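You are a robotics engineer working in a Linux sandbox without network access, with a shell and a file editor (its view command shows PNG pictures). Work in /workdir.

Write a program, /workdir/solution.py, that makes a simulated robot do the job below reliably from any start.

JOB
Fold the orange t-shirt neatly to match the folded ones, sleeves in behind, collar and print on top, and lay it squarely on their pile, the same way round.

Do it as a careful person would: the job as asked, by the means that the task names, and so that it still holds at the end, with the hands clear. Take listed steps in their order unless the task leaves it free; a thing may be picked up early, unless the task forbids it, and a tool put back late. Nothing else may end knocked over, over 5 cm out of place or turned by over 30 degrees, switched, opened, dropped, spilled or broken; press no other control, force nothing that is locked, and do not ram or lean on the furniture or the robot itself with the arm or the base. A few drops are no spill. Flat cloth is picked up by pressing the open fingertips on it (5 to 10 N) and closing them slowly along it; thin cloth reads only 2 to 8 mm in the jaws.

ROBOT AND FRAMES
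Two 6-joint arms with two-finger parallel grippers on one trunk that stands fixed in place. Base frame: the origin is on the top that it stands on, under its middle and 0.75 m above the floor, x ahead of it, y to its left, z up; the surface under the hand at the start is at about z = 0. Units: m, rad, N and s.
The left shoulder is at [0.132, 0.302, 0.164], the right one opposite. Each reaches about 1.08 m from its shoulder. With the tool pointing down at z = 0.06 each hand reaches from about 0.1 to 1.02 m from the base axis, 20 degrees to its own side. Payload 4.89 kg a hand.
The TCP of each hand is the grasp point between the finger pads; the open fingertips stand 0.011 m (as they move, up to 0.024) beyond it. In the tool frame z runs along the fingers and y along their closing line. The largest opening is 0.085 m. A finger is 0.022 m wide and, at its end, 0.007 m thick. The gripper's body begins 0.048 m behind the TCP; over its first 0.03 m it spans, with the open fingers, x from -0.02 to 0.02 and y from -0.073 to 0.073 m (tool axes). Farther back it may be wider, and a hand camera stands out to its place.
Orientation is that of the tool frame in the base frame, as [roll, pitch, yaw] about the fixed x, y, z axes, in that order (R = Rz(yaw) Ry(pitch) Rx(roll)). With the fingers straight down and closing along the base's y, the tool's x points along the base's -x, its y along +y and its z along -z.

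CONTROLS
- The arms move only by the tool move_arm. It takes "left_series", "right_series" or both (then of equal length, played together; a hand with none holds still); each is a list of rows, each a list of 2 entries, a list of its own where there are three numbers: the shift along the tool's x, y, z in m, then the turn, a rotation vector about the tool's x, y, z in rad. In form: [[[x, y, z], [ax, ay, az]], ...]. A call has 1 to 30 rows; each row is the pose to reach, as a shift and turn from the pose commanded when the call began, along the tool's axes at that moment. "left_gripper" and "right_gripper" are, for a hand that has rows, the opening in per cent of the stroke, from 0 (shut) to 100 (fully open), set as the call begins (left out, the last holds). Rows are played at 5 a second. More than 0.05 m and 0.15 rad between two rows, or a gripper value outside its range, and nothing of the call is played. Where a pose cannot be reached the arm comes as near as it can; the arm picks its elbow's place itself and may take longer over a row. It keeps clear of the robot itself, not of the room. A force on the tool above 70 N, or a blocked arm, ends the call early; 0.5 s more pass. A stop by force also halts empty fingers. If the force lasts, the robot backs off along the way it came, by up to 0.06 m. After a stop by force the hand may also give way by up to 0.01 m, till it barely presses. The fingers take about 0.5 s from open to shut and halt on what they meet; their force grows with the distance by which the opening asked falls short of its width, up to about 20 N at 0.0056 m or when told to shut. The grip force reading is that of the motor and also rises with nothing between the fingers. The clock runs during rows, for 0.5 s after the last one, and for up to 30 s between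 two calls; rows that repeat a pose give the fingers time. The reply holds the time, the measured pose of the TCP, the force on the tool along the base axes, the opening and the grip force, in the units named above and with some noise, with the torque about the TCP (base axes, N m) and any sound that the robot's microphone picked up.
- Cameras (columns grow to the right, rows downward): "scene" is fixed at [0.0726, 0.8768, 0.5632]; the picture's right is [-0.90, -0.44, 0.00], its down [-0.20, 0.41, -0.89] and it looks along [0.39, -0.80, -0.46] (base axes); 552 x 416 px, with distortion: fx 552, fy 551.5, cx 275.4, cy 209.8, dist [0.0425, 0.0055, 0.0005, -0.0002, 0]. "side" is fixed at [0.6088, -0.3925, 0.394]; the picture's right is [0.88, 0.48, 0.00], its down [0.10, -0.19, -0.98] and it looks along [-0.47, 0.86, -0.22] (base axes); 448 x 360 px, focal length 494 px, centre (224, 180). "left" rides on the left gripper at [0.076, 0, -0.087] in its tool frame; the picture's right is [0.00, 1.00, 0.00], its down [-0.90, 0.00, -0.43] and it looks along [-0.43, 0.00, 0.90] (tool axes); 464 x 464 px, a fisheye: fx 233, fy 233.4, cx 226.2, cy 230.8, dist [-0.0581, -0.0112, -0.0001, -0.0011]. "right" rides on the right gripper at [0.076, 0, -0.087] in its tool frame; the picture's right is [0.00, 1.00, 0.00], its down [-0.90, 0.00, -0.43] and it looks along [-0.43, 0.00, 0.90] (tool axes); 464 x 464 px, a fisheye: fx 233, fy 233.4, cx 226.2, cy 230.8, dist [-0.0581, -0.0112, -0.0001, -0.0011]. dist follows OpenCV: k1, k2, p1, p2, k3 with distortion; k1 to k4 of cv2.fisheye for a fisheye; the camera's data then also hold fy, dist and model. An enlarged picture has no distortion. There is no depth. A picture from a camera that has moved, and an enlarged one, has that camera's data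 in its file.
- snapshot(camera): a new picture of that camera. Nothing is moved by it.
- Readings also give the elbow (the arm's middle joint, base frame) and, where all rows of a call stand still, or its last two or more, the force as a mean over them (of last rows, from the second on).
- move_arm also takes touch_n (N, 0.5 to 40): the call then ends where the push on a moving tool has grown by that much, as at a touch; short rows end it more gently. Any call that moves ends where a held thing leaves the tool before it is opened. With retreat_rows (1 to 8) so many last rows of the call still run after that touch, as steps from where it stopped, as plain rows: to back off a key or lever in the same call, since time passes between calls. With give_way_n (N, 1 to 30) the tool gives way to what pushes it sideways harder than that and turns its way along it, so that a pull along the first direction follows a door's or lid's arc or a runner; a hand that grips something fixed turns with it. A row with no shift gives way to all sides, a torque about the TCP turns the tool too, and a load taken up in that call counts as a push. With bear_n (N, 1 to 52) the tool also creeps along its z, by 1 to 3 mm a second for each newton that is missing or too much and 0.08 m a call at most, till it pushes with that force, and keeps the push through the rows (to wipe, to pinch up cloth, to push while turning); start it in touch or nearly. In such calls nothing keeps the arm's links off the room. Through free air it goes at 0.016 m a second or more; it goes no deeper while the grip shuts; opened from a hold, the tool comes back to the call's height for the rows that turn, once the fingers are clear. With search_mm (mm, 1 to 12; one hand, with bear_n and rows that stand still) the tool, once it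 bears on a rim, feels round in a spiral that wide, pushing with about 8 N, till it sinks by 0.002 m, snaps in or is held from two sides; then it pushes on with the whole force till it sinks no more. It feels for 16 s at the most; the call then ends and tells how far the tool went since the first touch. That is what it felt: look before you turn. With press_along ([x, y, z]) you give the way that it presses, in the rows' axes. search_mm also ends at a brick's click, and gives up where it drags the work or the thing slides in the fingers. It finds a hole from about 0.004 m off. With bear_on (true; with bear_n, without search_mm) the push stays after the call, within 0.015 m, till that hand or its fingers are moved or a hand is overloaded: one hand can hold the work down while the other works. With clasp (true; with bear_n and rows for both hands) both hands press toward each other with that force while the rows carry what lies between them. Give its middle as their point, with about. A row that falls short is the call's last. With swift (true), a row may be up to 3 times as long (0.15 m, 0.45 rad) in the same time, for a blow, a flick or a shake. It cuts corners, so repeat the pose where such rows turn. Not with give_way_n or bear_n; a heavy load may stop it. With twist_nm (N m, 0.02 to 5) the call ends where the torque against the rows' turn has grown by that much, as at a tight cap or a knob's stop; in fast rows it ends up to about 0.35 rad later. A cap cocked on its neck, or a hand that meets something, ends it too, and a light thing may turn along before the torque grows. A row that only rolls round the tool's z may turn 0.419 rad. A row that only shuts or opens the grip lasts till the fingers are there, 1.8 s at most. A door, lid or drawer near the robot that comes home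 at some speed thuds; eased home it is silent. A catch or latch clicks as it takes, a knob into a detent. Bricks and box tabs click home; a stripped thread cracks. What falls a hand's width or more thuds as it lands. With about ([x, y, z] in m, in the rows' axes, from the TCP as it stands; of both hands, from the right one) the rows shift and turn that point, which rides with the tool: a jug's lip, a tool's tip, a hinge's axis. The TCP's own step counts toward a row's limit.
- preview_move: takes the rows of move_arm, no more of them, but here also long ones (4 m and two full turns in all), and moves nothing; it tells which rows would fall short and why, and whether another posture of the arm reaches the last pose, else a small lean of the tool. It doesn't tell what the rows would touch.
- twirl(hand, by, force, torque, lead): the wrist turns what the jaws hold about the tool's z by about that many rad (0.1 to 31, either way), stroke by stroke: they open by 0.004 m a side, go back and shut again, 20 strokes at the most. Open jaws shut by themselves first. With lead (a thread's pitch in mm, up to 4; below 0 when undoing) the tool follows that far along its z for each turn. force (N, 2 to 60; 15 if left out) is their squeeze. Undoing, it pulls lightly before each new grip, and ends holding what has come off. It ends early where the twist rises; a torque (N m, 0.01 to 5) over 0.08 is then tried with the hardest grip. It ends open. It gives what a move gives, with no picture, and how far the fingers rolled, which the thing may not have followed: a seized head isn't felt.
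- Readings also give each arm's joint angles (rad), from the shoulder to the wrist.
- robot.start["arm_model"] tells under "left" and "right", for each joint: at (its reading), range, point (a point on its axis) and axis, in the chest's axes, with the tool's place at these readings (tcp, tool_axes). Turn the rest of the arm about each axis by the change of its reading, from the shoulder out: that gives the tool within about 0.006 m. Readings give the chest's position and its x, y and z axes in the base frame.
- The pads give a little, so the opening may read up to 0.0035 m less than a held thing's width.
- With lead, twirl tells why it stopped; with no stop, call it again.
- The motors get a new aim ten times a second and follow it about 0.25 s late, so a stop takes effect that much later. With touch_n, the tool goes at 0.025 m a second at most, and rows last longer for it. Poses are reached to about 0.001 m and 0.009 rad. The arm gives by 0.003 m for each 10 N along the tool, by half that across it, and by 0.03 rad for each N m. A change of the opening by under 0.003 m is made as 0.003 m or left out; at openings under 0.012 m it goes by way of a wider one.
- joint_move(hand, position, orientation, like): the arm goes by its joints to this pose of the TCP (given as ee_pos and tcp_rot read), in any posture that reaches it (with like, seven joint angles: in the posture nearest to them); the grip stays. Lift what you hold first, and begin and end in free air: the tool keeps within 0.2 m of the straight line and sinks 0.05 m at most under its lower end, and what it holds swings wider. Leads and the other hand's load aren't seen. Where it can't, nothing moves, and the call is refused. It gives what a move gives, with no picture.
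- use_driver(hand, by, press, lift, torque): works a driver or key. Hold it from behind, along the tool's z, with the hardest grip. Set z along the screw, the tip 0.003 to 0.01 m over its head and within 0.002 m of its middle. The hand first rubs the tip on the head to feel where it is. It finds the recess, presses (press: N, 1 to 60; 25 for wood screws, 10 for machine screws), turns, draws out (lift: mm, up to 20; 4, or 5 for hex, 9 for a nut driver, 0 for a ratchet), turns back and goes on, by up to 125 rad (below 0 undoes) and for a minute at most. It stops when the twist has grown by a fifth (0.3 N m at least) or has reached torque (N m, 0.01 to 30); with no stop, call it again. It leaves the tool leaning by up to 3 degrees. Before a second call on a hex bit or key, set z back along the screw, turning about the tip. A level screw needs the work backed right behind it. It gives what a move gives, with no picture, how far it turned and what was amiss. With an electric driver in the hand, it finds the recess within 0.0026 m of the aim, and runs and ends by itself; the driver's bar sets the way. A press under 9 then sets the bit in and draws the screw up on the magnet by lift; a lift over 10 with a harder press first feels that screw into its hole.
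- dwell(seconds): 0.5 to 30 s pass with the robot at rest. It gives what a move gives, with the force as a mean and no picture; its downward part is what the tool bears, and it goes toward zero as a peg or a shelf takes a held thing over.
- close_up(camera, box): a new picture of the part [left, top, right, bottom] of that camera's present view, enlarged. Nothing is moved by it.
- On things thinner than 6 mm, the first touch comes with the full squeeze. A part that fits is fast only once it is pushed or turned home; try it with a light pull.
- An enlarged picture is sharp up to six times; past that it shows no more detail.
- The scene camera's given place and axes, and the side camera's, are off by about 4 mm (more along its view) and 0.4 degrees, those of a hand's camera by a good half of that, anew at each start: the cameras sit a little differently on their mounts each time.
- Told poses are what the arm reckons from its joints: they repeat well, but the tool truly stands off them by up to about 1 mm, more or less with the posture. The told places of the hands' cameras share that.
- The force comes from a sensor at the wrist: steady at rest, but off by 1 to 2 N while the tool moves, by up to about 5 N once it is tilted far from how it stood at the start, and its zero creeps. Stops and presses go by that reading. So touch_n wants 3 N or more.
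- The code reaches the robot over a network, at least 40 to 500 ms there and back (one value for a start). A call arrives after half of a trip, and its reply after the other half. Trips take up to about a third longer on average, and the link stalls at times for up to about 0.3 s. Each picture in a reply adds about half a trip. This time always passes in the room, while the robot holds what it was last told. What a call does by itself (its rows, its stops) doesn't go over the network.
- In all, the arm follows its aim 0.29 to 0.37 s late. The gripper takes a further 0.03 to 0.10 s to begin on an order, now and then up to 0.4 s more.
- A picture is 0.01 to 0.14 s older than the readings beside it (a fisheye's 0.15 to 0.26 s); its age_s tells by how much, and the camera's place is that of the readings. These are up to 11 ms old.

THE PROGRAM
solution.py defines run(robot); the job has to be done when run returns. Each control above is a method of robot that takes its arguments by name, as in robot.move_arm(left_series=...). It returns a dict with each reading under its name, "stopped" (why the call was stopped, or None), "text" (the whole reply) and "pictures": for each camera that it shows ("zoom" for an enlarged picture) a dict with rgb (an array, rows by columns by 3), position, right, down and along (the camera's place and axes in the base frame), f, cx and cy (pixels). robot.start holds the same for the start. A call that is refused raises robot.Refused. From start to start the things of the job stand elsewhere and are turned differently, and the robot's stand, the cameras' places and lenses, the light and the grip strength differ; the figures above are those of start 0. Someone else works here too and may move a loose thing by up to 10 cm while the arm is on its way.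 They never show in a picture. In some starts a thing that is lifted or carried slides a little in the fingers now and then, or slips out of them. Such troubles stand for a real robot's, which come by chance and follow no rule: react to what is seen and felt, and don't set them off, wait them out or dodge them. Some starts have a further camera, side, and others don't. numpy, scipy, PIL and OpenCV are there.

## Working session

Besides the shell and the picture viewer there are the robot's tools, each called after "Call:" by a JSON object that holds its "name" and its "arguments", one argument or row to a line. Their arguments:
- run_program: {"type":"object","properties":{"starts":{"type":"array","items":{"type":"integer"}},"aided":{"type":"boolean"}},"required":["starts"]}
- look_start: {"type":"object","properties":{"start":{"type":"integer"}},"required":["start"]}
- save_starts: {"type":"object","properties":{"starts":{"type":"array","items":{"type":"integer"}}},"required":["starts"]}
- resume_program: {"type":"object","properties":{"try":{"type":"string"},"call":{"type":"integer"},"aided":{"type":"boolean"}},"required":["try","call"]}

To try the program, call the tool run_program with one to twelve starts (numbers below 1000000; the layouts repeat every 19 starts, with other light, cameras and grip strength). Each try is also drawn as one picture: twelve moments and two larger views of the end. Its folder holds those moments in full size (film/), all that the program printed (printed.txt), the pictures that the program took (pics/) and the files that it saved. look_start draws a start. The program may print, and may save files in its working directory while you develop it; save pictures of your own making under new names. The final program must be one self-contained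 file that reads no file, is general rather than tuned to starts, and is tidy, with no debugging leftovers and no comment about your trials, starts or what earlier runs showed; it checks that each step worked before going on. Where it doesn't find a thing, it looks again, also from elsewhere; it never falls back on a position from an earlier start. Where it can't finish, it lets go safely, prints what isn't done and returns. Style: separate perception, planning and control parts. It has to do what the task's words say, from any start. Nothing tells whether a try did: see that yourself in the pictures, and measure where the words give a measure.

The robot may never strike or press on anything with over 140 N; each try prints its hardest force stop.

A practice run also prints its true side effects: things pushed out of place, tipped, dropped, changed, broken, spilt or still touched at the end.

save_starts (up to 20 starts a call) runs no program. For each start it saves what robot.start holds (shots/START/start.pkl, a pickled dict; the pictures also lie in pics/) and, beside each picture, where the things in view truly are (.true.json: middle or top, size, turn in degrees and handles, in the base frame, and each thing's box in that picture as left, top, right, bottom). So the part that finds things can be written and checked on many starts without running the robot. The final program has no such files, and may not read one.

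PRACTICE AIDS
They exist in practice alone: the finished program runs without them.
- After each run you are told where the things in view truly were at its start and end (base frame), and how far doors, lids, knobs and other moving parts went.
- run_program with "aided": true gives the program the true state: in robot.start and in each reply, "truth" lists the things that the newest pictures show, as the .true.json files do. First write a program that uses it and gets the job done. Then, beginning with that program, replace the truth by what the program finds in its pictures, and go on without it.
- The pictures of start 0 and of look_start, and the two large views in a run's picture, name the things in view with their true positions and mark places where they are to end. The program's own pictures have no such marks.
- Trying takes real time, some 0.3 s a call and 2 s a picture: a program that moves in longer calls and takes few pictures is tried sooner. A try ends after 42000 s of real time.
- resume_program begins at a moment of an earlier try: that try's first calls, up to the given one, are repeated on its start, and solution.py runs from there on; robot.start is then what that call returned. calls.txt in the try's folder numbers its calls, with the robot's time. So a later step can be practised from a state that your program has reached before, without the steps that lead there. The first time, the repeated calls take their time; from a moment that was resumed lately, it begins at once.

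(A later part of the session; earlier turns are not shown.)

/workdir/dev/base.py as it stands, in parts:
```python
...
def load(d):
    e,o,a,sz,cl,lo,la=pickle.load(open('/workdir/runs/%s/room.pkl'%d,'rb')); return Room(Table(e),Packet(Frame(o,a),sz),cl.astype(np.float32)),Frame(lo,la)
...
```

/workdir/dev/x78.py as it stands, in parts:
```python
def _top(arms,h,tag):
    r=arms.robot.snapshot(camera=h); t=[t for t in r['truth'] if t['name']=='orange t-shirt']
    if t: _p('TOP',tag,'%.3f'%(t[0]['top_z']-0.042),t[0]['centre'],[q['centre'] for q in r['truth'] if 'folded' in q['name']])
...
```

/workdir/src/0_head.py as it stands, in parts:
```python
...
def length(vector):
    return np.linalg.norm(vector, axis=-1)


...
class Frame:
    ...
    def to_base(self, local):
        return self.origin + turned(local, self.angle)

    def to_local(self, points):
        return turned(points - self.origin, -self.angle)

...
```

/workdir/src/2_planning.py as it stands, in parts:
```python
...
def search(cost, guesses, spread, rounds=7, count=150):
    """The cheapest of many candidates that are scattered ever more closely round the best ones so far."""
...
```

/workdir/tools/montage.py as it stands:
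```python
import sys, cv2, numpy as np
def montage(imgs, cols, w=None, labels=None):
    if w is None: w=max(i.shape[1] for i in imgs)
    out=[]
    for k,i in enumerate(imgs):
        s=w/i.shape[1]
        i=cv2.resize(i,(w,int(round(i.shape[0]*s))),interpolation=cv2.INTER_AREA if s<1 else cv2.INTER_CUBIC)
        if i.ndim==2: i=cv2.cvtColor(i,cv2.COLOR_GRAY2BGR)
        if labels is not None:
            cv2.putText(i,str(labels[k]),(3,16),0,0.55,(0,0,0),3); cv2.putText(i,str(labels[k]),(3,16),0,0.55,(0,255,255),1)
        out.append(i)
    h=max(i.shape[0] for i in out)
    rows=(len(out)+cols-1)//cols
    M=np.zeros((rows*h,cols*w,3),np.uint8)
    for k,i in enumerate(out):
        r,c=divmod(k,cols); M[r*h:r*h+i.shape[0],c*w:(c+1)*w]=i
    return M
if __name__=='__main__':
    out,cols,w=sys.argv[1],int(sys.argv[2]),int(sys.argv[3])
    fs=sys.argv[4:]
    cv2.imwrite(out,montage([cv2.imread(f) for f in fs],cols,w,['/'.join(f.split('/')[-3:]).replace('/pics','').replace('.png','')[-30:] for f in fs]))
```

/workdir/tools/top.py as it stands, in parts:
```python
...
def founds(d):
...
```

View /workdir/viz/a.png

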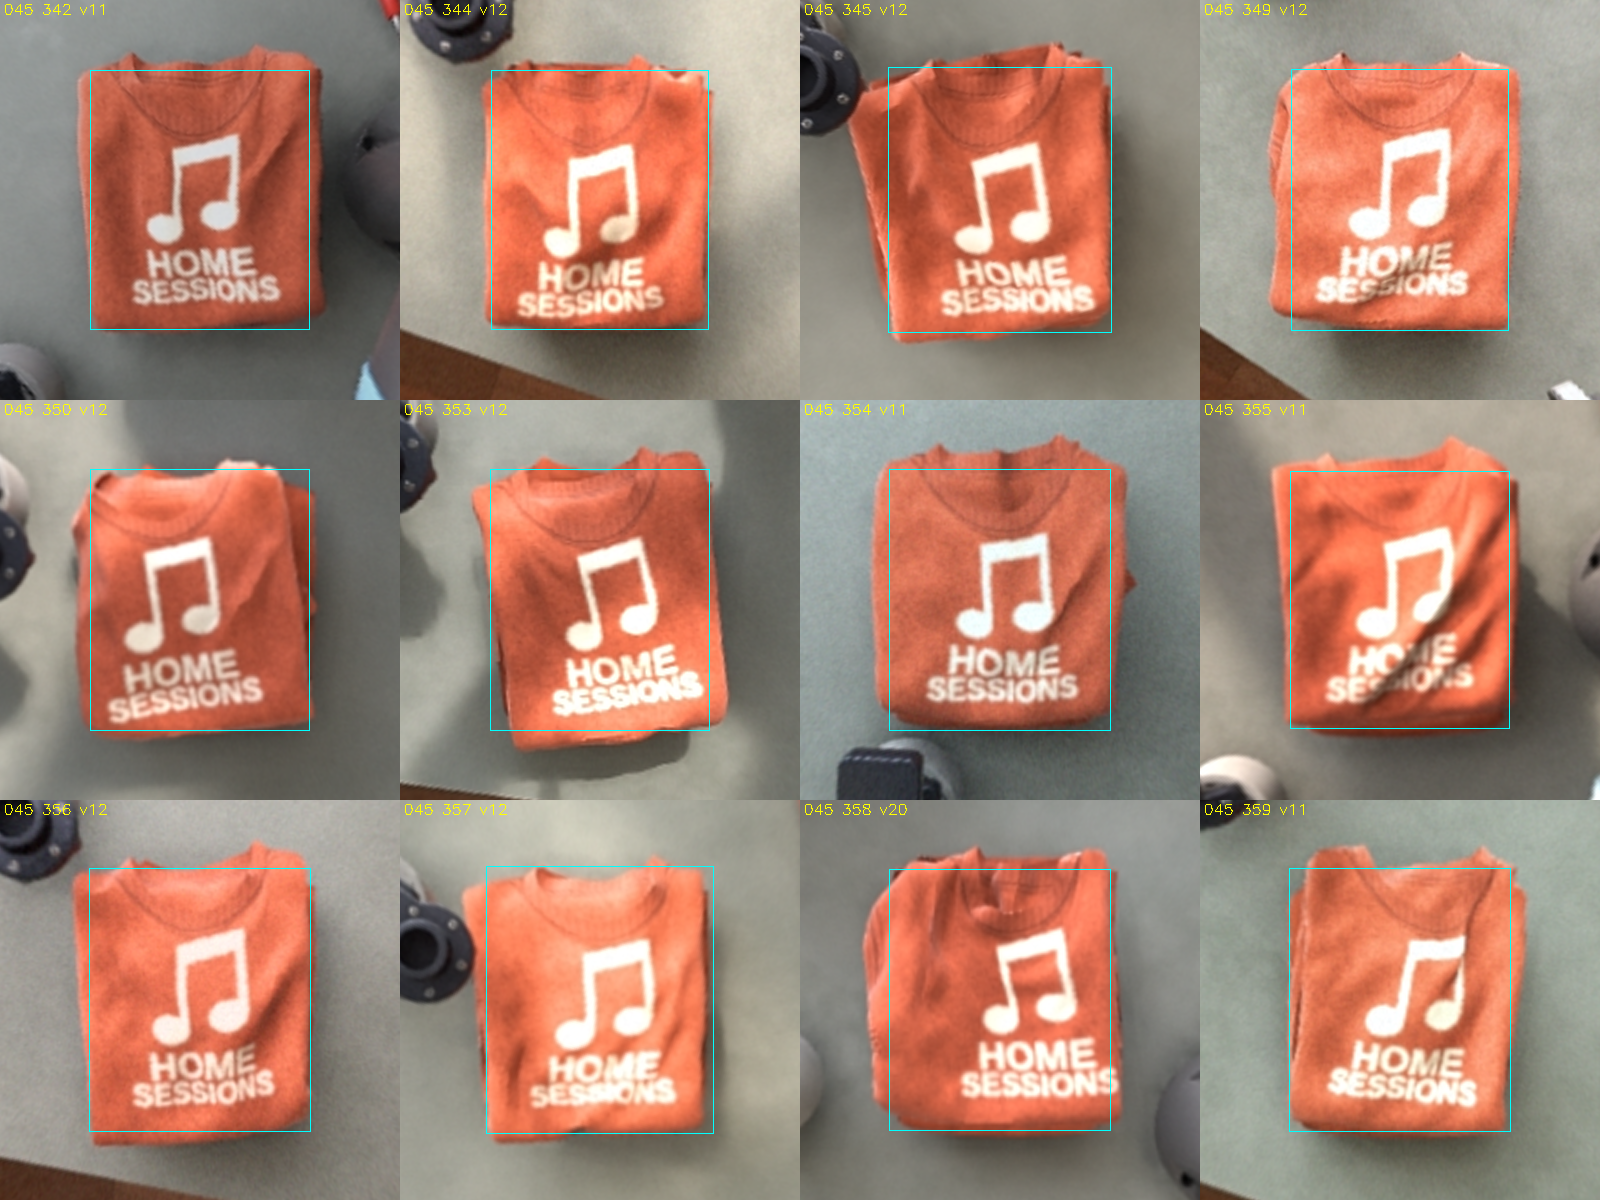

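```bash
cd /workdir; export OMP_NUM_THREADS=1 OPENBLAS_NUM_THREADS=1; cat dev/base.py; cat tools/top.py; cat tools/watch.py; cat tools/fin.py; sed -n '/STEP plan_tow/,$p' runs/045_start345/log.txt | cut -c1-200 | tail -52
```

```text
import sys,pickle,re,time,glob,os
sys.path.insert(0,'/workdir/tools')
for _f in sorted(glob.glob('/workdir/src/[0-3]_*.py')): exec(open(_f).read())
from montage import montage
np.set_printoptions(precision=3,suppress=True,linewidth=170)
def load(d):
    e,o,a,sz,cl,lo,la=pickle.load(open('/workdir/runs/%s/room.pkl'%d,'rb')); return Room(Table(e),Packet(Frame(o,a),sz),cl.astype(np.float32)),Frame(lo,la)
RUN={}
for _d in sorted(glob.glob('/workdir/runs/0*_start*/room.pkl')):
    _d=_d.split('/')[-2]
    if _d[:3]>='018': RUN[int(_d.split('start')[1])%19]=_d
def room_of(i):
    e,o,a,sz,cl,hc=pickle.load(open('/workdir/dev/rooms.pkl','rb'))[i]; return Room(Table(e),Packet(Frame(o,a),sz),distance_from(cl))
poses={'left':np.array([0.36,0.36,0.42,0,0,0]),'right':np.array([0.3,0.04,0.42,0,0,0])}
def why(c,table,lim=0.018):
    B={h:arm_balls(h,p) for h,p in c.paths.items()}; out=[]
    for h,(b,sl) in B.items():
        arm=b[:,ARM_BALLS]; R=BALL_RADII[ARM_BALLS]
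        for n,g in (('post',post_gap(arm)-BERTH_RADII[ARM_BALLS]),('win',table.window_gap(arm)-R),('slack',sl[:,None]),('own',ball_gap(b[:,WRIST_BALLS],BERTH_RADII[WRIST_BALLS]+0.007,b[:,NEAR_BALLS],BERTH_RADII[NEAR_BALLS])[:,None])):
            k,j=np.unravel_index(g.argmin(),g.shape)
            if g.min()<lim: out.append('%s %s %.3f k%d/%d b%d'%(h[0],n,g.min(),k,len(g),j+7))
    if len(B)==2:
        d=length(B['left'][0][:,:,None]-B['right'][0][:,None])-BERTH_RADII[:,None]-BERTH_RADII
        if d.min()<lim: out.append('apart %.3f k%d b%d b%d'%(d.min(),*np.unravel_index(d.argmin(),d.shape)))
    return out
def packets(d):
    return [(lambda v:Packet(Frame(np.array(v[0]),np.radians(v[1])),np.array(v[2])))(eval(l[7:])) for l in open('/workdir/runs/%s/log.txt'%d) if l.startswith('PACKET (')]
def truths(d):
    return [dict(c=np.array(eval(m[1])),own=np.array(eval(m[2])),neck=np.array(eval(m[3])),top=float(m[5])) for m in re.finditer(r'TRUTH c (\[.*?\]) own (\[\[.*?\]\]) neck (\[.*?\]) open (\S+) top (\S+)',open('/workdir/runs/%s/log.txt'%d).read())]
import json, top as _top
def picture(png):
    j=json.load(open(png[:-4]+'.json')); j['rgb']=cv2.imread(png)[:,:,::-1]; return j
FAR=[np.full((len(BALL_RADII),3),9.0)]*2
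def view_of(png,level):
    j=picture(png); v=View(j,FAR,level)
    R=np.array([j['right'],j['down'],j['along']]).T@np.array([(0,1,0),(-0.903,0,-0.43),(-0.43,0,0.903)]); tcp=np.array(j['position'])-R@CAMERA_PLACE
    g=np.zeros((len(BALL_RADII),3))+9; g[-len(GRIPPER):]=tcp+(GRIPPER[:,:3]+0.05*np.outer(GRIPPER[:,3],(0,1,0)))@R.T
    return View(j,[g,FAR[0]],level)
def cloth_of(d,f,level,without=True):
    room,lane=load(d); v=view_of(f['png'],level); cs=find_cloths(v,room.table,room.pile if without else None)
    return (min(cs,key=lambda c:length(c.centre-f['c'])) if cs else None),v,room,lane
# top.py px first last dirs... : high resolution top-down crops of the pictures behind the FOUND lines -> viz/a.png
import sys,re,json,glob,cv2,numpy as np
sys.path.insert(0,'/workdir/tools')
from montage import montage
def top(png,c,half,z,n=420,ang=0.0):
    j=json.load(open(png[:-4]+'.json'))
    im=cv2.imread(png); u=np.linspace(half,-half,n); A,B=np.meshgrid(u,u,indexing='ij')
    X=c[0]+A*np.cos(ang)-B*np.sin(ang); Y=c[1]+A*np.sin(ang)+B*np.cos(ang)
    P=np.dstack([X,Y,np.full_like(X,z)])-np.array(j['position'])
    x,y,zz=P@np.array(j['right']),P@np.array(j['down']),P@np.array(j['along'])
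    r=np.hypot(x,y)+1e-9; a=np.arctan2(r,zz); s=a*np.polyval([*j.get('dist',[0,0,0,0])[::-1],1.0],a**2)/r
    if j.get('model')!='fisheye': s=1/zz
    return cv2.remap(im,(j['cx']+j['f']*s*x).astype(np.float32),(j['cy']+j.get('fy',j['f'])*s*y).astype(np.float32),cv2.INTER_CUBIC)
def founds(d):
    L=list(open(d+'/log.txt')); res=[]
    pics=sorted(p for p in glob.glob(d+'/pics/*.png') if not p.split('/')[-1].startswith('000'))
    snaps=[int(l.split()[0]) for l in open(d+'/calls.txt') if 'snapshot' in l or 'close_up' in l]
    off=0
    m=re.search(r'RESUMED (\d+)',''.join(L))
    if m: off=int(m[1])
    m=re.search(r'CALLS (\d+)',''.join(L))
    if m: off=max(int(l.split()[0]) for l in open(d+'/calls.txt') if l[:1].isdigit())-int(m[1])
    snaps=snaps[len(snaps)-len(pics):]
    for i,l in enumerate(L):
        m=re.match(r'FOUND v(\d+) #(\d+) c=\[(.*?), (.*?)\] area=(\S+) span=(\S+)',l)
        if m and int(m[2])+off in snaps:
            ang=0.0; z=0.005
            for x in L[i+1:i+6]:
                if x.startswith('FOUND'): break
                f=re.match(r'FIT .*\] (\S+) misfit (\S+)',x)
                if f and float(f[2])<0.04: ang=np.radians(float(f[1]))
                f=re.match(r'PACKET \(\[.*?\], (\S+),',x)
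                if f: ang=np.radians(float(f[1]))
                f=re.match(r'TRUTH c \[.*?, .*?, (.*?)\]',x)
                if f: z=float(f[1])
            res.append(dict(v=int(m[1]),png=pics[snaps.index(int(m[2])+off)],c=(float(m[3]),float(m[4])),span=float(m[6]),ang=ang,z=z,call=int(m[2])+off))
    return res
if __name__=='__main__':
    w,a,b=map(int,sys.argv[1:4]); rows=[]
    for d in sys.argv[4:]:
        F=founds(d); F=F[a:b] if b else F[a:]; row=[]
        for f in F:
            im=top(f['png'],f['c'],max(0.16,f['span']/2+0.02),f['z'],w,f['ang'])
            cv2.putText(im,'%s v%d #%d'%(d.split('start')[-1],f['v'],f['call']),(3,14),0,0.5,(0,255,255),1); row.append(im)
        rows.append(row)
    n=max(map(len,rows)); ims=[]
    for r in rows: ims+=r+[np.zeros((w,w,3),np.uint8)]*(n-len(r))
    cv2.imwrite('/workdir/viz/a.png',montage(ims,n,w))
# watch.py px run : the pictures behind the WATCH lines, raw and from above
exec(open('/workdir/dev/base.py').read())
w=int(sys.argv[1]); ims=[]
for d in sys.argv[2:]:
    p='/workdir/runs/'+d; L=open(p+'/log.txt').read(); room,_=load(d); P=room.pile
    pics=sorted(q for q in glob.glob(p+'/pics/*.png') if not q.split('/')[-1].startswith('000'))
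    snaps=[int(l.split()[0]) for l in open(p+'/calls.txt') if 'snapshot' in l or 'close_up' in l]; snaps=snaps[len(snaps)-len(pics):]
    off=max(int(l.split()[0]) for l in open(p+'/calls.txt') if l[:1].isdigit())-int(re.search(r'CALLS (\d+)',L)[1])
    for m in list(re.finditer(r'WATCH #(\d+) (.*?) hand',L))[int(os.environ.get('FROM',1)):]:
        png=pics[snaps.index(int(m[1])+off)]; H=0.24; c=P.frame.to_base((0.12,0))
        im=_top.top(png,c,H,float(os.environ.get('Z',0.03)),w,P.frame.angle); s=w/H/2; h=P.size/2*s; y0=w/2+0.12*s
        cv2.rectangle(im,(int(w/2-h[1]),int(y0-h[0])),(int(w/2+h[1]),int(y0+h[0])),(255,255,0),1); cv2.line(im,(w//2,0),(w//2,w),(255,255,0),1)
        cv2.putText(im,d[9:]+' '+m[2],(3,14),0,0.5,(0,255,255),1); ims.append(im)
cv2.imwrite('/workdir/viz/a.png',montage(ims,4,w))
# fin.py run dirs: finished shirt in the frame of the true top shirt of the pile
exec(open('/workdir/dev/base.py').read())
for p in sys.argv[1:]:
    d=p.rstrip('/').split('/')[-1]; L=open('/workdir/runs/'+d+'/log.txt').read(); room,lane=load(d)
    piles=[q for q in (np.array(eval(m)) for m in re.findall(r"PILE \{'centre': (\[.*?\])",L)) if q[2]>0.025]; top=piles[-1]; T=truths(d); t=T[-1]; F=Frame(top[:2],room.pile.frame.angle)
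    f=_top.founds('/workdir/runs/'+d)[-1]; c=cloth_of(d,f,0.05,False)[0]; O=F.to_local(c.outline)
    print(d[9:],'L%-2d'%(int(d[9:])%19),'centre',F.to_local(t['c'][:2]),'hem',F.to_local(t['own'][:2,:2])[:,0],'neck',F.to_local(t['neck'][:2]),'top %.3f'%(t['top']-0.042),'outline',O.min(0),O.max(0),'meas',F.to_local(room.pile.frame.origin),'drag %.3f'%length(piles[-1]-piles[0]))
  transit cpu 1.2
  #88 t=282.4 (178s) n=21 left_gripper=58.8 l [0.216, -0.052, 0.42] o=0.0499 F=[-0.3, -0.9, 0.3] r [-0.161, -0.247, 0.114] o=0.0504 F=[0.8, 0.8, 0.5] 
  #90 t=285.1 (49s) n=3 right_gripper=58.8 r [-0.159, -0.248, 0.025] o=0.0520 F=[2.4, -1.9, 12.6] 
  #91 t=287.2 (72s) n=1 right_gripper=0.0 r [-0.159, -0.247, 0.028] o=0.0067 F=[4.5, -0.8, 18.0] 
  #92 t=291.0 (105s) n=13 r [-0.169, -0.087, 0.138] o=0.0040 F=[0.3, 0.0, -0.5] 
TAIL -0.027 true hem [0.22, 0.015] [0.222, -0.034] neck [0.218, -0.035]
STEER 0.016 turn 5 aside 0.007
  #94 t=294.0 (67s) n=4 r [-0.209, -0.033, 0.122] o=0.0040 F=[0.7, -0.1, -0.1] 
TAIL -0.006 true hem [0.17, 0.038] [0.179, -0.013] neck [0.164, -0.013]
STEER 0.014 turn 4 aside 0.006
  #96 t=297.3 (117s) n=5 r [-0.287, 0.03, 0.085] o=0.0040 F=[0.4, 0.3, -0.1] 
  #97 t=299.1 (51s) n=1 right_gripper=58.8 r [-0.287, 0.03, 0.085] o=0.0499 F=[0.1, 0.9, -0.1] 
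  #98 t=300.8 (30s) n=3 r [-0.301, 0.043, 0.185] o=0.0499 F=[-0.2, 1.6, -0.3] 
  view right [-0.18, -0.06, 0.34, -0.37, -0.05, -0.08] cpu 0.1
  transit cpu 1.5
  #99 t=306.6 (12s) n=15 left_gripper=58.8 l [0.216, -0.051, 0.42] o=0.0499 F=[-0.2, -0.6, 0.4] r [-0.177, -0.067, 0.334] o=0.0499 F=[0.2, 0.9, -0.3] 
  view right [-0.33, -0.09, 0.36, 3.8, 0.13, -0.16] cpu 0.1
  #101 t=313.6 (15s) n=24 left_gripper=58.8 l [0.216, -0.052, 0.42] o=0.0499 F=[0.0, -0.7, 0.3] r [-0.29, -0.08, 0.353] o=0.0499 F=[0.3, 0.5, -0.2] 
  #102 t=316.5 (7s) n=9 l [0.216, -0.052, 0.42] o=0.0499 F=[-0.2, -0.7, 0.5] r [-0.33, -0.085, 0.36] o=0.0499 F=[0.1, 0.5, 0.1] 
  view left [-0.24, 0.08, 0.35, -4.42, 0.09, 0.02] cpu 0.1
  transit cpu 2.2
  #104 t=327.0 (24s) n=30 left_gripper=58.8 l [-0.247, 0.118, 0.363] o=0.0499 F=[-0.1, -0.4, 0.8] r [0.1, -0.02, 0.419] o=0.0499 F=[0.7, 0.0, -0.2] 
  #105 t=328.6 (4s) n=2 l [-0.239, 0.077, 0.352] o=0.0499 F=[0.0, -0.8, 0.7] r [0.114, 0.006, 0.418] o=0.0499 F=[0.2, 0.0, 0.2] 
FOUND v11 #106 c=[-0.215, -0.026] area=0.039 span=0.258 unseen=0.00 white=1353
TRUTH c [-0.219, -0.02, 0.055] own [[-0.123, -0.057, 0.051], [-0.151, -0.105, 0.056], [-0.26, -0.047, 0.05], [-0.195, -0.032, 0.056]] neck [-0.16, -0.093, 0.054] open 0.26 top 0.079
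PILE {'centre': [-0.223, -0.031, 0.031]}
PILE {'centre': [-0.22, -0.037, 0.01]}
ONPILE [0.009, -0.009]
STEP plan_smoothing after #106 t=329
CARRY cost 6.1 gap 0.017 cpu 0.2 r [-0.273, 0.026] yaw 132 lean [0.33, -0.37]
  transit cpu 1.5
  #107 t=336.9 (21s) n=21 left_gripper=47.1 l [0.122, 0.015, 0.42] o=0.0400 F=[0.1, -0.5, 0.5] r [-0.274, 0.027, 0.221] o=0.0400 F=[0.2, 0.5, 0.7] 
  #108 t=339.2 (22s) n=6 right_gripper=47.1 r [-0.276, 0.028, 0.081] o=0.0400 F=[-0.1, 0.6, 1.0] 
  #109 t=342.1 (64s) n=7 right_gripper=100.0 r [-0.276, 0.028, 0.131] o=0.0851 F=[-0.3, 0.2, -0.1] 
  #110 t=344.4 (24s) n=5 right_gripper=47.1 r [-0.25, 0.0, 0.081] o=0.0408 F=[0.0, 0.4, 0.9] 
  #111 t=347.2 (72s) n=7 right_gripper=100.0 r [-0.25, 0.0, 0.131] o=0.0851 F=[0.1, 0.4, 0.3] 
  #112 t=349.5 (27s) n=6 right_gripper=47.1 r [-0.227, -0.026, 0.08] o=0.0400 F=[0.4, 0.4, 1.3] 
  #113 t=352.6 (63s) n=7 right_gripper=100.0 r [-0.227, -0.026, 0.13] o=0.0851 F=[0.2, 0.5, 0.1] 
  #114 t=354.9 (20s) n=6 right_gripper=47.1 r [-0.197, -0.059, 0.08] o=0.0400 F=[0.5, 0.4, 0.9] 
  #115 t=357.9 (73s) n=7 right_gripper=100.0 r [-0.195, -0.062, 0.13] o=0.0848 F=[0.9, 0.4, 0.0] 
  #116 t=359.4 (5s) n=2 r [-0.176, -0.06, 0.18] o=0.0848 F=[0.7, 0.6, 0.2] 
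  view right [-0.27, -0.09, 0.31, 4.19, 0.05, -0.07] cpu 0.1
  #117 t=364.1 (13s) n=16 left_gripper=58.8 l [0.122, 0.015, 0.42] o=0.0499 F=[0.0, -0.5, 0.5] r [-0.267, -0.092, 0.311] o=0.0499 F=[0.5, 0.4, 0.4] 
FOUND v12 #118 c=[-0.218, -0.023] area=0.041 span=0.270 unseen=0.00 white=1478
TRUTH c [-0.219, -0.021, 0.053] own [[-0.123, -0.057, 0.051], [-0.151, -0.105, 0.055], [-0.26, -0.048, 0.05], [-0.197, -0.033, 0.055]] neck [-0.16, -0.095, 0.054] open 0.27 top 0.074
PILE {'centre': [-0.223, -0.031, 0.031]}
PILE {'centre': [-0.22, -0.037, 0.01]}
OVER 0.032 side 1 at [0.068, 0.121]
TROUBLE in plan_carry : the arms have no room to handle the shirt where it lies
  #119 t=366.8 (5s) n=1 left_gripper=58.8 l [0.122, 0.015, 0.42] o=0.0499 F=[0.1, -0.5, 0.4] r [-0.267, -0.093, 0.311] o=0.0499 F=[0.2, 0.6, 0.5] 
  #120 t=368.2 (4s) n=1 l [0.122, 0.015, 0.42] o=0.0499 F=[0.1, -0.4, 0.4] r [-0.267, -0.093, 0.311] o=0.0499 F=[0.3, 0.6, 0.4] 
CALLS 120
```

```bash
cd /workdir; export OMP_NUM_THREADS=1 OPENBLAS_NUM_THREADS=1; cat > tools/tow.py <<'EOF'
# tow.py px runs... : packet before the last leg, both halts, landed, final -> viz/a.png
exec(open('/workdir/dev/base.py').read())
def halts(d):
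    p='/workdir/runs/'+d; L=open(p+'/log.txt').read()
    pics=sorted(q for q in glob.glob(p+'/pics/*.png') if not q.split('/')[-1].startswith('000'))
    snaps=[int(l.split()[0]) for l in open(p+'/calls.txt') if 'snapshot' in l or 'close_up' in l]; snaps=snaps[len(snaps)-len(pics):]
    off=max(int(l.split()[0]) for l in open(p+'/calls.txt') if l[:1].isdigit())-int(re.search(r'CALLS (\d+)',L)[1])
    return [(pics[snaps.index(int(m[1])+1+off)],m[2],int(m[1])+1+off) for m in re.finditer(r'#(\d+) t=[^\n]*\nTAIL (\S+)',L)]
if __name__=='__main__':
  w=int(sys.argv[1]); ims=[]
  for d in sys.argv[2:]:
    d=d.split('/')[-1]; room,_=load(d); P=room.pile; Hs=halts(d); F=_top.founds('/workdir/runs/'+d)
    before=[f for f in F if f['call']<Hs[-2][2] and f['z']<0.03 and f['span']<0.33]; b=before[-1] if length(np.array(before[-1]['c'])-P.frame.origin)>0.1 else before[-2]
    im=_top.top(b['png'],b['c'],0.2,0.012,w,b['ang']); cv2.putText(im,d[9:]+' before',(3,14),0,0.5,(0,255,255),1); ims.append(im)
    after=[f for f in F if f['call']>Hs[-1][2]]
    for png,txt,z in [(h[0],h[1],0.015) for h in Hs[-2:]]+[(f['png'],'v%d'%f['v'],0.05) for f in (after[0],after[-1])]:
        H=0.2; c=P.frame.to_base((0.07,0)); im=_top.top(png,c,H,z,w,P.frame.angle); s=w/H/2; h=P.size/2*s; y0=w/2+0.07*s
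        cv2.rectangle(im,(int(w/2-h[1]),int(y0-h[0])),(int(w/2+h[1]),int(y0+h[0])),(255,255,0),1); cv2.line(im,(w//2,0),(w//2,w),(255,255,0),1)
        cv2.putText(im,txt,(3,14),0,0.5,(0,255,255),1); ims.append(im)
  cv2.imwrite('/workdir/viz/a.png',montage(ims,5,w))
EOF
python tools/tow.py 330 runs/045_start{345,350,353,357,358}
```

```text
(no output)
```

View /workdir/viz/a.png

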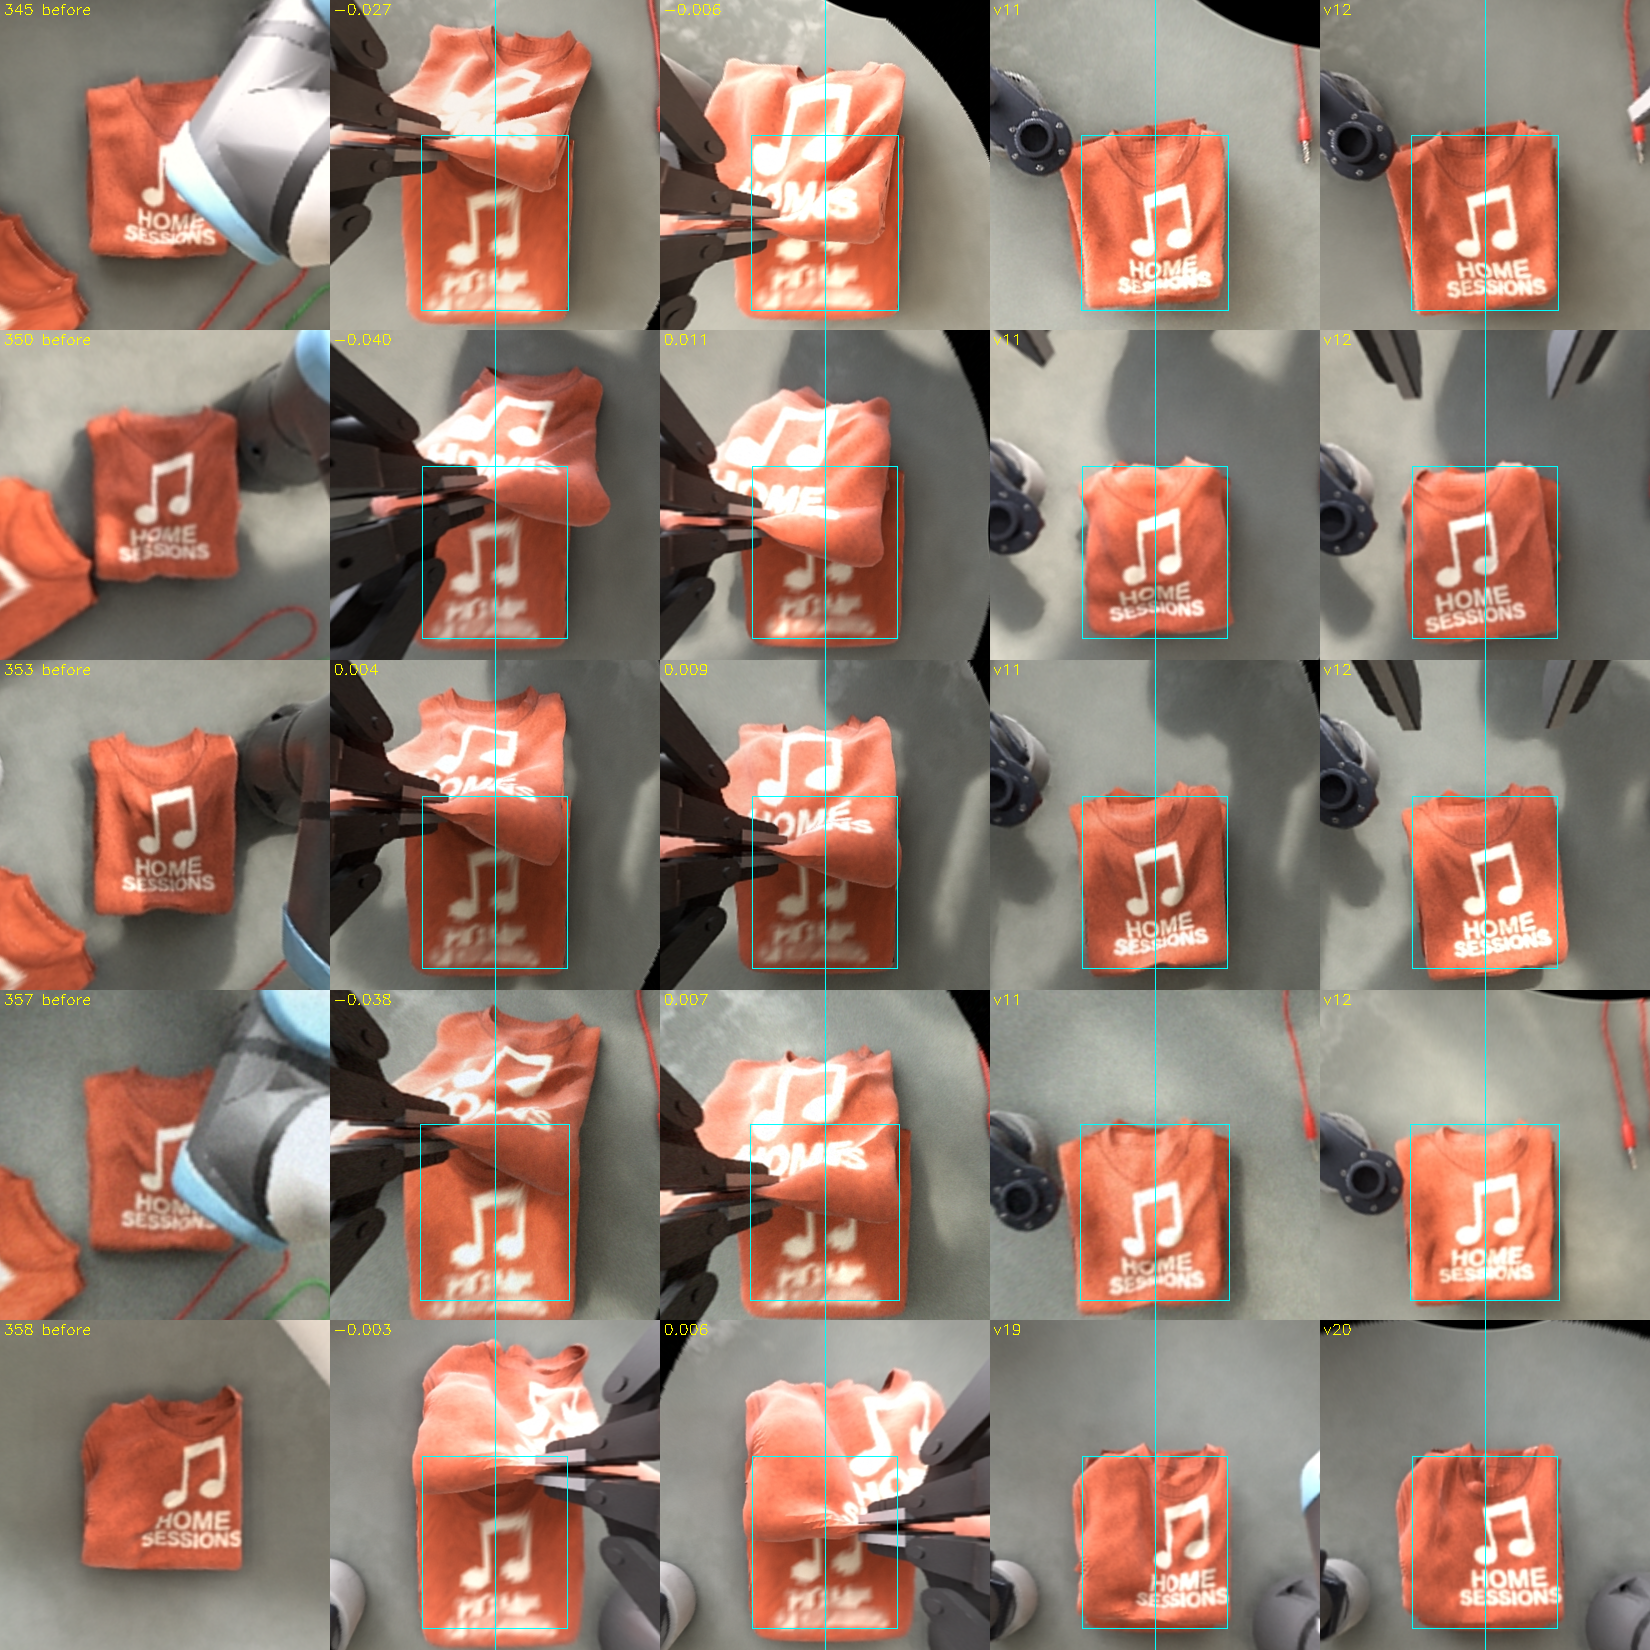

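```bash
cd /workdir; export OMP_NUM_THREADS=1 OPENBLAS_NUM_THREADS=1; cat > dev/t81.py <<'EOF'
exec(open('/workdir/dev/base.py').read())
for p in sorted(glob.glob('/workdir/runs/%s_*'%sys.argv[1])):
    d=p.split('/')[-1]; L=open(p+'/log.txt').read(); room,lane=load(d); F=room.pile.frame
    if 'STEP plan_smoothing' not in L: continue
    A,B=L.split('STEP plan_smoothing')
    def tr(s): return [dict(c=np.array(eval(m[1])),own=np.array(eval(m[2])),neck=np.array(eval(m[3])),top=float(m[5])) for m in re.finditer(r'TRUTH c (\[.*?\]) own (\[\[.*?\]\]) neck (\[.*?\]) open (\S+) top (\S+)',s)]
    a,b=tr(A)[-1],tr(B)[0]
    print(d[9:],'top %.3f -> %.3f'%(a['top']-0.042,b['top']-0.042),'cz %.3f %.3f'%(a['c'][2],b['c'][2]),'neck',F.to_local(a['neck'][:2]),F.to_local(b['neck'][:2]),'c',F.to_local(b['c'][:2])-F.to_local(a['c'][:2]),re.search(r'CARRY cost (\S+) gap (\S+) cpu \S+ (\w) .*lean (.*)',B).groups(),re.findall(r'gripper=47.1 \w .*F=\[.*, (.*)\]',B)[1:5])
EOF
python dev/t81.py 045; grep -v "^  #\|^PILE\|^  view\|^  transit" runs/045_start358/log.txt | cut -c1-170 | sed 's/own .* neck/neck/' | sed -n 8,90p; python tools/top.py 330 2 17 runs/045_start358; python - <<'EOF'
import cv2,numpy as np
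im=cv2.imread('/workdir/viz/a.png'); w=330; n=im.shape[1]//w
rows=[np.pad(im[:,i*w:(i+5)*w],((0,0),(0,5*w-im[:,i*w:(i+5)*w].shape[1]),(0,0))) for i in range(0,n,5)]
cv2.imwrite('/workdir/viz/a.png',np.vstack(rows))
EOF
```

```text
342 top 0.044 -> 0.043 cz 0.055 0.054 neck [0.107 0.004] [0.108 0.004] c [0. 0.] ('0.0', '0.045', 'l', '[0.0, 0.0]') ['0.8', '1.2', '1.4', '0.7']
344 top 0.037 -> 0.037 cz 0.055 0.055 neck [0.098 0.013] [0.098 0.012] c [0. 0.] ('5.0', '0.019', 'r', '[-0.27, 0.13]') ['1.3', '-0.2', '0.0', '0.0']
345 top 0.037 -> 0.032 cz 0.055 0.053 neck [0.096 0.004] [0.098 0.003] c [ 0.001 -0.001] ('6.1', '0.017', 'r', '[0.33, -0.37]') ['1.0', '0.9', '1.3', '0.9']
349 top 0.043 -> 0.035 cz 0.057 0.055 neck [ 0.104 -0.004] [ 0.105 -0.003] c [-0.     0.001] ('1.1', '0.022', 'r', '[0.0, 0.0]') ['0.5', '1.6', '0.9', '1.4']
350 top 0.045 -> 0.033 cz 0.059 0.055 neck [0.1   0.007] [0.096 0.03 ] c [-0.002  0.011] ('0.8', '0.027', 'r', '[0.15, -0.14]') ['2.7', '2.6', '2.3', '1.5']
353 top 0.038 -> 0.031 cz 0.055 0.054 neck [0.094 0.018] [0.096 0.017] c [-0.    -0.001] ('2.7', '0.017', 'r', '[0.32, -0.24]') ['0.4', '0.4', '0.2', '0.5']
354 top 0.037 -> 0.031 cz 0.056 0.054 neck [ 0.11  -0.001] [ 0.109 -0.   ] c [-0.    -0.001] ('0.2', '0.019', 'l', '[0.0, 0.0]') ['0.7', '0.6', '1.1', '0.8']
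355 top 0.037 -> 0.035 cz 0.057 0.055 neck [0.111 0.018] [0.109 0.01 ] c [-0.    -0.002] ('0.0', '0.046', 'l', '[0.0, 0.0]') ['0.6', '1.1', '1.9', '0.8']
356 top 0.041 -> 0.035 cz 0.056 0.055 neck [0.106 0.005] [0.106 0.005] c [-0.001 -0.001] ('5.3', '0.015', 'r', '[-0.33, 0.22]') ['0.7', '-0.3', '-0.1', '-0.2']
357 top 0.040 -> 0.034 cz 0.055 0.054 neck [0.095 0.003] [0.094 0.001] c [0. 0.] ('2.7', '0.029', 'r', '[0.24, -0.32]') ['0.7', '0.7', '1.3', '0.3']
358 top 0.051 -> 0.046 cz 0.057 0.055 neck [ 0.1  -0.02] [ 0.1   -0.016] c [-0.     0.004] ('0.0', '0.058', 'l', '[0.0, 0.0]') ['0.6', '0.6', '1.3', '0.4']
359 top 0.043 -> 0.038 cz 0.056 0.054 neck [ 0.106 -0.01 ] [ 0.107 -0.013] c [ 0.    -0.001] ('1.7', '0.021', 'r', '[-0.09, 0.04]') ['1.4', '0.8', '1.8', '1.3']
PACKET ([0.119, -0.184], 13.9, [0.209, 0.176])
LANE [0.517, 0.243] -130
FIT () [0.34, 0.455] -110.9 misfit 0.255
FIT () [0.299, 0.276] 78.6 misfit 0.258
STEP plan_draw_out after #9 t=11
CARRY cost 0.0 gap 0.061 cpu 0.2 r [0.315, 0.359] yaw 4 lean [0.0, 0.0]
FOUND v03 #19 c=[0.344, 0.028] area=0.047 span=0.317 unseen=0.00 white=850
TRUTH c [0.334, 0.026, 0.021] neck [0.398, 0.106, 0.004] open 0.31 top 0.06
FIT () [0.404, 0.138] -107.0 misfit 0.192
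FIT () [0.241, 0.061] -28.8 misfit 0.222
STEP plan_corner_lift after #19 t=65
CARRY cost 0.6 gap 0.028 cpu 0.6 r [0.492, 0.053] yaw 152 lean [0.0, 0.0] l [0.335, 0.136] yaw -28 lean [0.0, 0.0]
FOUND v04 #30 c=[0.331, 0.09] area=0.080 span=0.444 unseen=0.00 white=253
TRUTH c [0.322, 0.064, 0.011] neck [0.333, 0.087, 0.018] open 0.53 top 0
FIT () [0.418, 0.189] -132.4 misfit 0.177
FIT () [0.209, 0.197] -47.0 misfit 0.104
STEP plan_hem_lift after #30 t=92
CARRY cost 0.1 gap 0.038 cpu 1.1 r [0.503, 0.079] yaw 48 lean [0.0, 0.0] l [0.302, 0.258] yaw 48 lean [0.0, 0.0]
FOUND v05 #41 c=[0.378, 0.107] area=0.127 span=0.483 unseen=0.00 white=0
TRUTH c [0.375, 0.105, 0.007] neck [0.222, -0.013, 0.002] open 0.83 top 
FIT () [0.528, 0.253] -136.7 misfit 0.018
FIT () [0.528, 0.253] -136.7 misfit 0.018
STEP plan_side_fold after #41 t=118
CARRY cost 0.0 gap 0.094 cpu 0.3 l [0.608, 0.15] yaw 43 lean [0.0, 0.0] r [0.406, -0.11] yaw 43 lean [0.0, 0.0]
FOUND v06 #51 c=[0.358, 0.136] area=0.097 span=0.459 unseen=0.00 white=0
TRUTH c [0.359, 0.121, 0.008] neck [0.229, -0.022, 0.002] open 0.63 top 0.043
FIT {1} [0.533, 0.247] -136.9 misfit 0.015
STEP plan_side_fold after #51 t=135
CARRY cost 0.1 gap 0.029 cpu 0.5 l [0.427, 0.33] yaw 43 lean [0.0, 0.0] r [0.186, 0.142] yaw 43 lean [0.0, 0.0]
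FOUND v07 #60 c=[0.369, 0.117] area=0.075 span=0.448 unseen=0.00 white=0
TRUTH c [0.364, 0.117, 0.009] neck [0.221, -0.014, 0.002] open 0.5 top 0.
FIT {1, -1} [0.524, 0.256] -138.6 misfit 0.012
COLLAR 0.425
STEP plan_half_fold after #60 t=151
CARRY cost 0.4 gap 0.036 cpu 1.0 r [0.272, -0.067] yaw 131 lean [-0.09, -0.08] l [0.181, 0.053] yaw -49 lean [-0.09, -0.08]
FOUND v08 #69 c=[0.459, 0.192] area=0.034 span=0.269 unseen=0.00 white=752
TRUTH c [0.448, 0.189, 0.016] neck [0.528, 0.251, 0.007] open 0.25 top 0.04
PACKET None
FIT {1, -1} [0.592, 0.298] -141.5 misfit 0.140
FOUND v09 #73 c=[0.46, 0.193] area=0.034 span=0.273 unseen=0.00 white=524
TRUTH c [0.448, 0.189, 0.016] neck [0.528, 0.251, 0.007] open 0.25 top 0.04
FIT () [0.534, 0.259] -133.6 misfit 0.216
FIT () [0.394, 0.268] -55.1 misfit 0.231
STEP plan_corner_lift after #73 t=174
CARRY cost 0.6 gap 0.028 cpu 0.7 r [0.572, 0.189] yaw 137 lean [0.0, 0.0] l [0.46, 0.292] yaw -43 lean [0.0, 0.0]
FOUND v10 #84 c=[0.328, 0.02] area=0.053 span=0.319 unseen=0.00 white=0
TRUTH c [0.342, 0.022, 0.018] neck [0.244, -0.073, 0.002] open 0.35 top 
FIT () [0.363, 0.137] -101.0 misfit 0.178
FIT () [0.408, -0.054] 135.5 misfit 0.204
STEP plan_corner_lift after #84 t=196
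CARRY cost 0.6 gap 0.028 cpu 0.9 r [0.469, 0.065] yaw 162 lean [0.0, 0.0] l [0.287, 0.123] yaw -18 lean [0.0, 0.0]
FOUND v11 #96 c=[0.351, 0.093] area=0.101 span=0.468 unseen=0.00 white=1189
TRUTH c [0.339, 0.097, 0.012] neck [0.308, 0.2, 0.002] open 0.64 top 0.052
FIT () [0.461, 0.192] -136.8 misfit 0.094
FIT () [0.255, -0.065] 53.9 misfit 0.102
STEP plan_corner_lift after #96 t=221
CARRY cost 0.6 gap 0.028 cpu 0.8 r [0.521, 0.043] yaw 121 lean [0.0, 0.0] l [0.368, 0.296] yaw -59 lean [0.0, 0.0]
FOUND v12 #107 c=[0.359, 0.072] area=0.127 span=0.493 unseen=0.00 white=0
TRUTH c [0.35, 0.078, 0.007] neck [0.208, 0.201, 0.002] open 0.82 top 0.
FIT () [0.492, 0.181] -149.6 misfit 0.101
FIT () [0.509, -0.079] 136.2 misfit 0.017
STEP plan_hem_lift after #107 t=246
CARRY cost 0.1 gap 0.082 cpu 1.4 r [0.411, -0.165] yaw -44 lean [0.0, 0.0] l [0.58, 0.012] yaw -44 lean [0.0, 0.0]
FOUND v13 #119 c=[0.373, 0.09] area=0.130 span=0.492 unseen=0.00 white=0
TRUTH c [0.366, 0.073, 0.006] neck [0.252, -0.073, 0.007] open 0.85 top 0
FIT () [0.515, 0.245] -131.4 misfit 0.011
FIT () [0.515, 0.246] -131.2 misfit 0.011
STEP plan_side_fold after #119 t=276
CARRY cost 0.0 gap 0.097 cpu 0.3 l [0.61, 0.148] yaw 49 lean [0.0, 0.0] r [0.424, -0.073] yaw 49 lean [0.0, 0.0]
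FOUND v14 #128 c=[0.353, 0.102] area=0.103 span=0.469 unseen=0.00 white=0
TRUTH c [0.358, 0.08, 0.008] neck [0.264, -0.082, 0.006] open 0.67 top 0.
FIT {1} [0.522, 0.239] -129.4 misfit 0.013
STEP plan_side_fold after #128 t=293
CARRY cost 0.0 gap 0.056 cpu 0.7 l [0.414, 0.306] yaw 49 lean [0.0, 0.0] r [0.188, 0.123] yaw 49 lean [0.0, 0.0]
FOUND v15 #137 c=[0.369, 0.086] area=0.076 span=0.449 unseen=0.00 white=0
TRUTH c [0.363, 0.075, 0.01] neck [0.252, -0.074, 0.006] open 0.51 top 0
FIT {1, -1} [0.512, 0.245] -132.3 misfit 0.012
COLLAR 0.433
STEP plan_half_fold after #137 t=310
CARRY cost 0.4 gap 0.033 cpu 0.9 r [0.289, -0.112] yaw 138 lean [-0.08, -0.09] l [0.187, -0.001] yaw -42 lean [-0.08, -0.09]
FOUND v16 #147 c=[0.447, 0.171] area=0.035 span=0.275 unseen=0.00 white=768
TRUTH c [0.446, 0.164, 0.017] neck [0.526, 0.232, 0.017] open 0.26 top 0.0
PACKET ([0.447, 0.169], 50.5, [0.199, 0.186])
```

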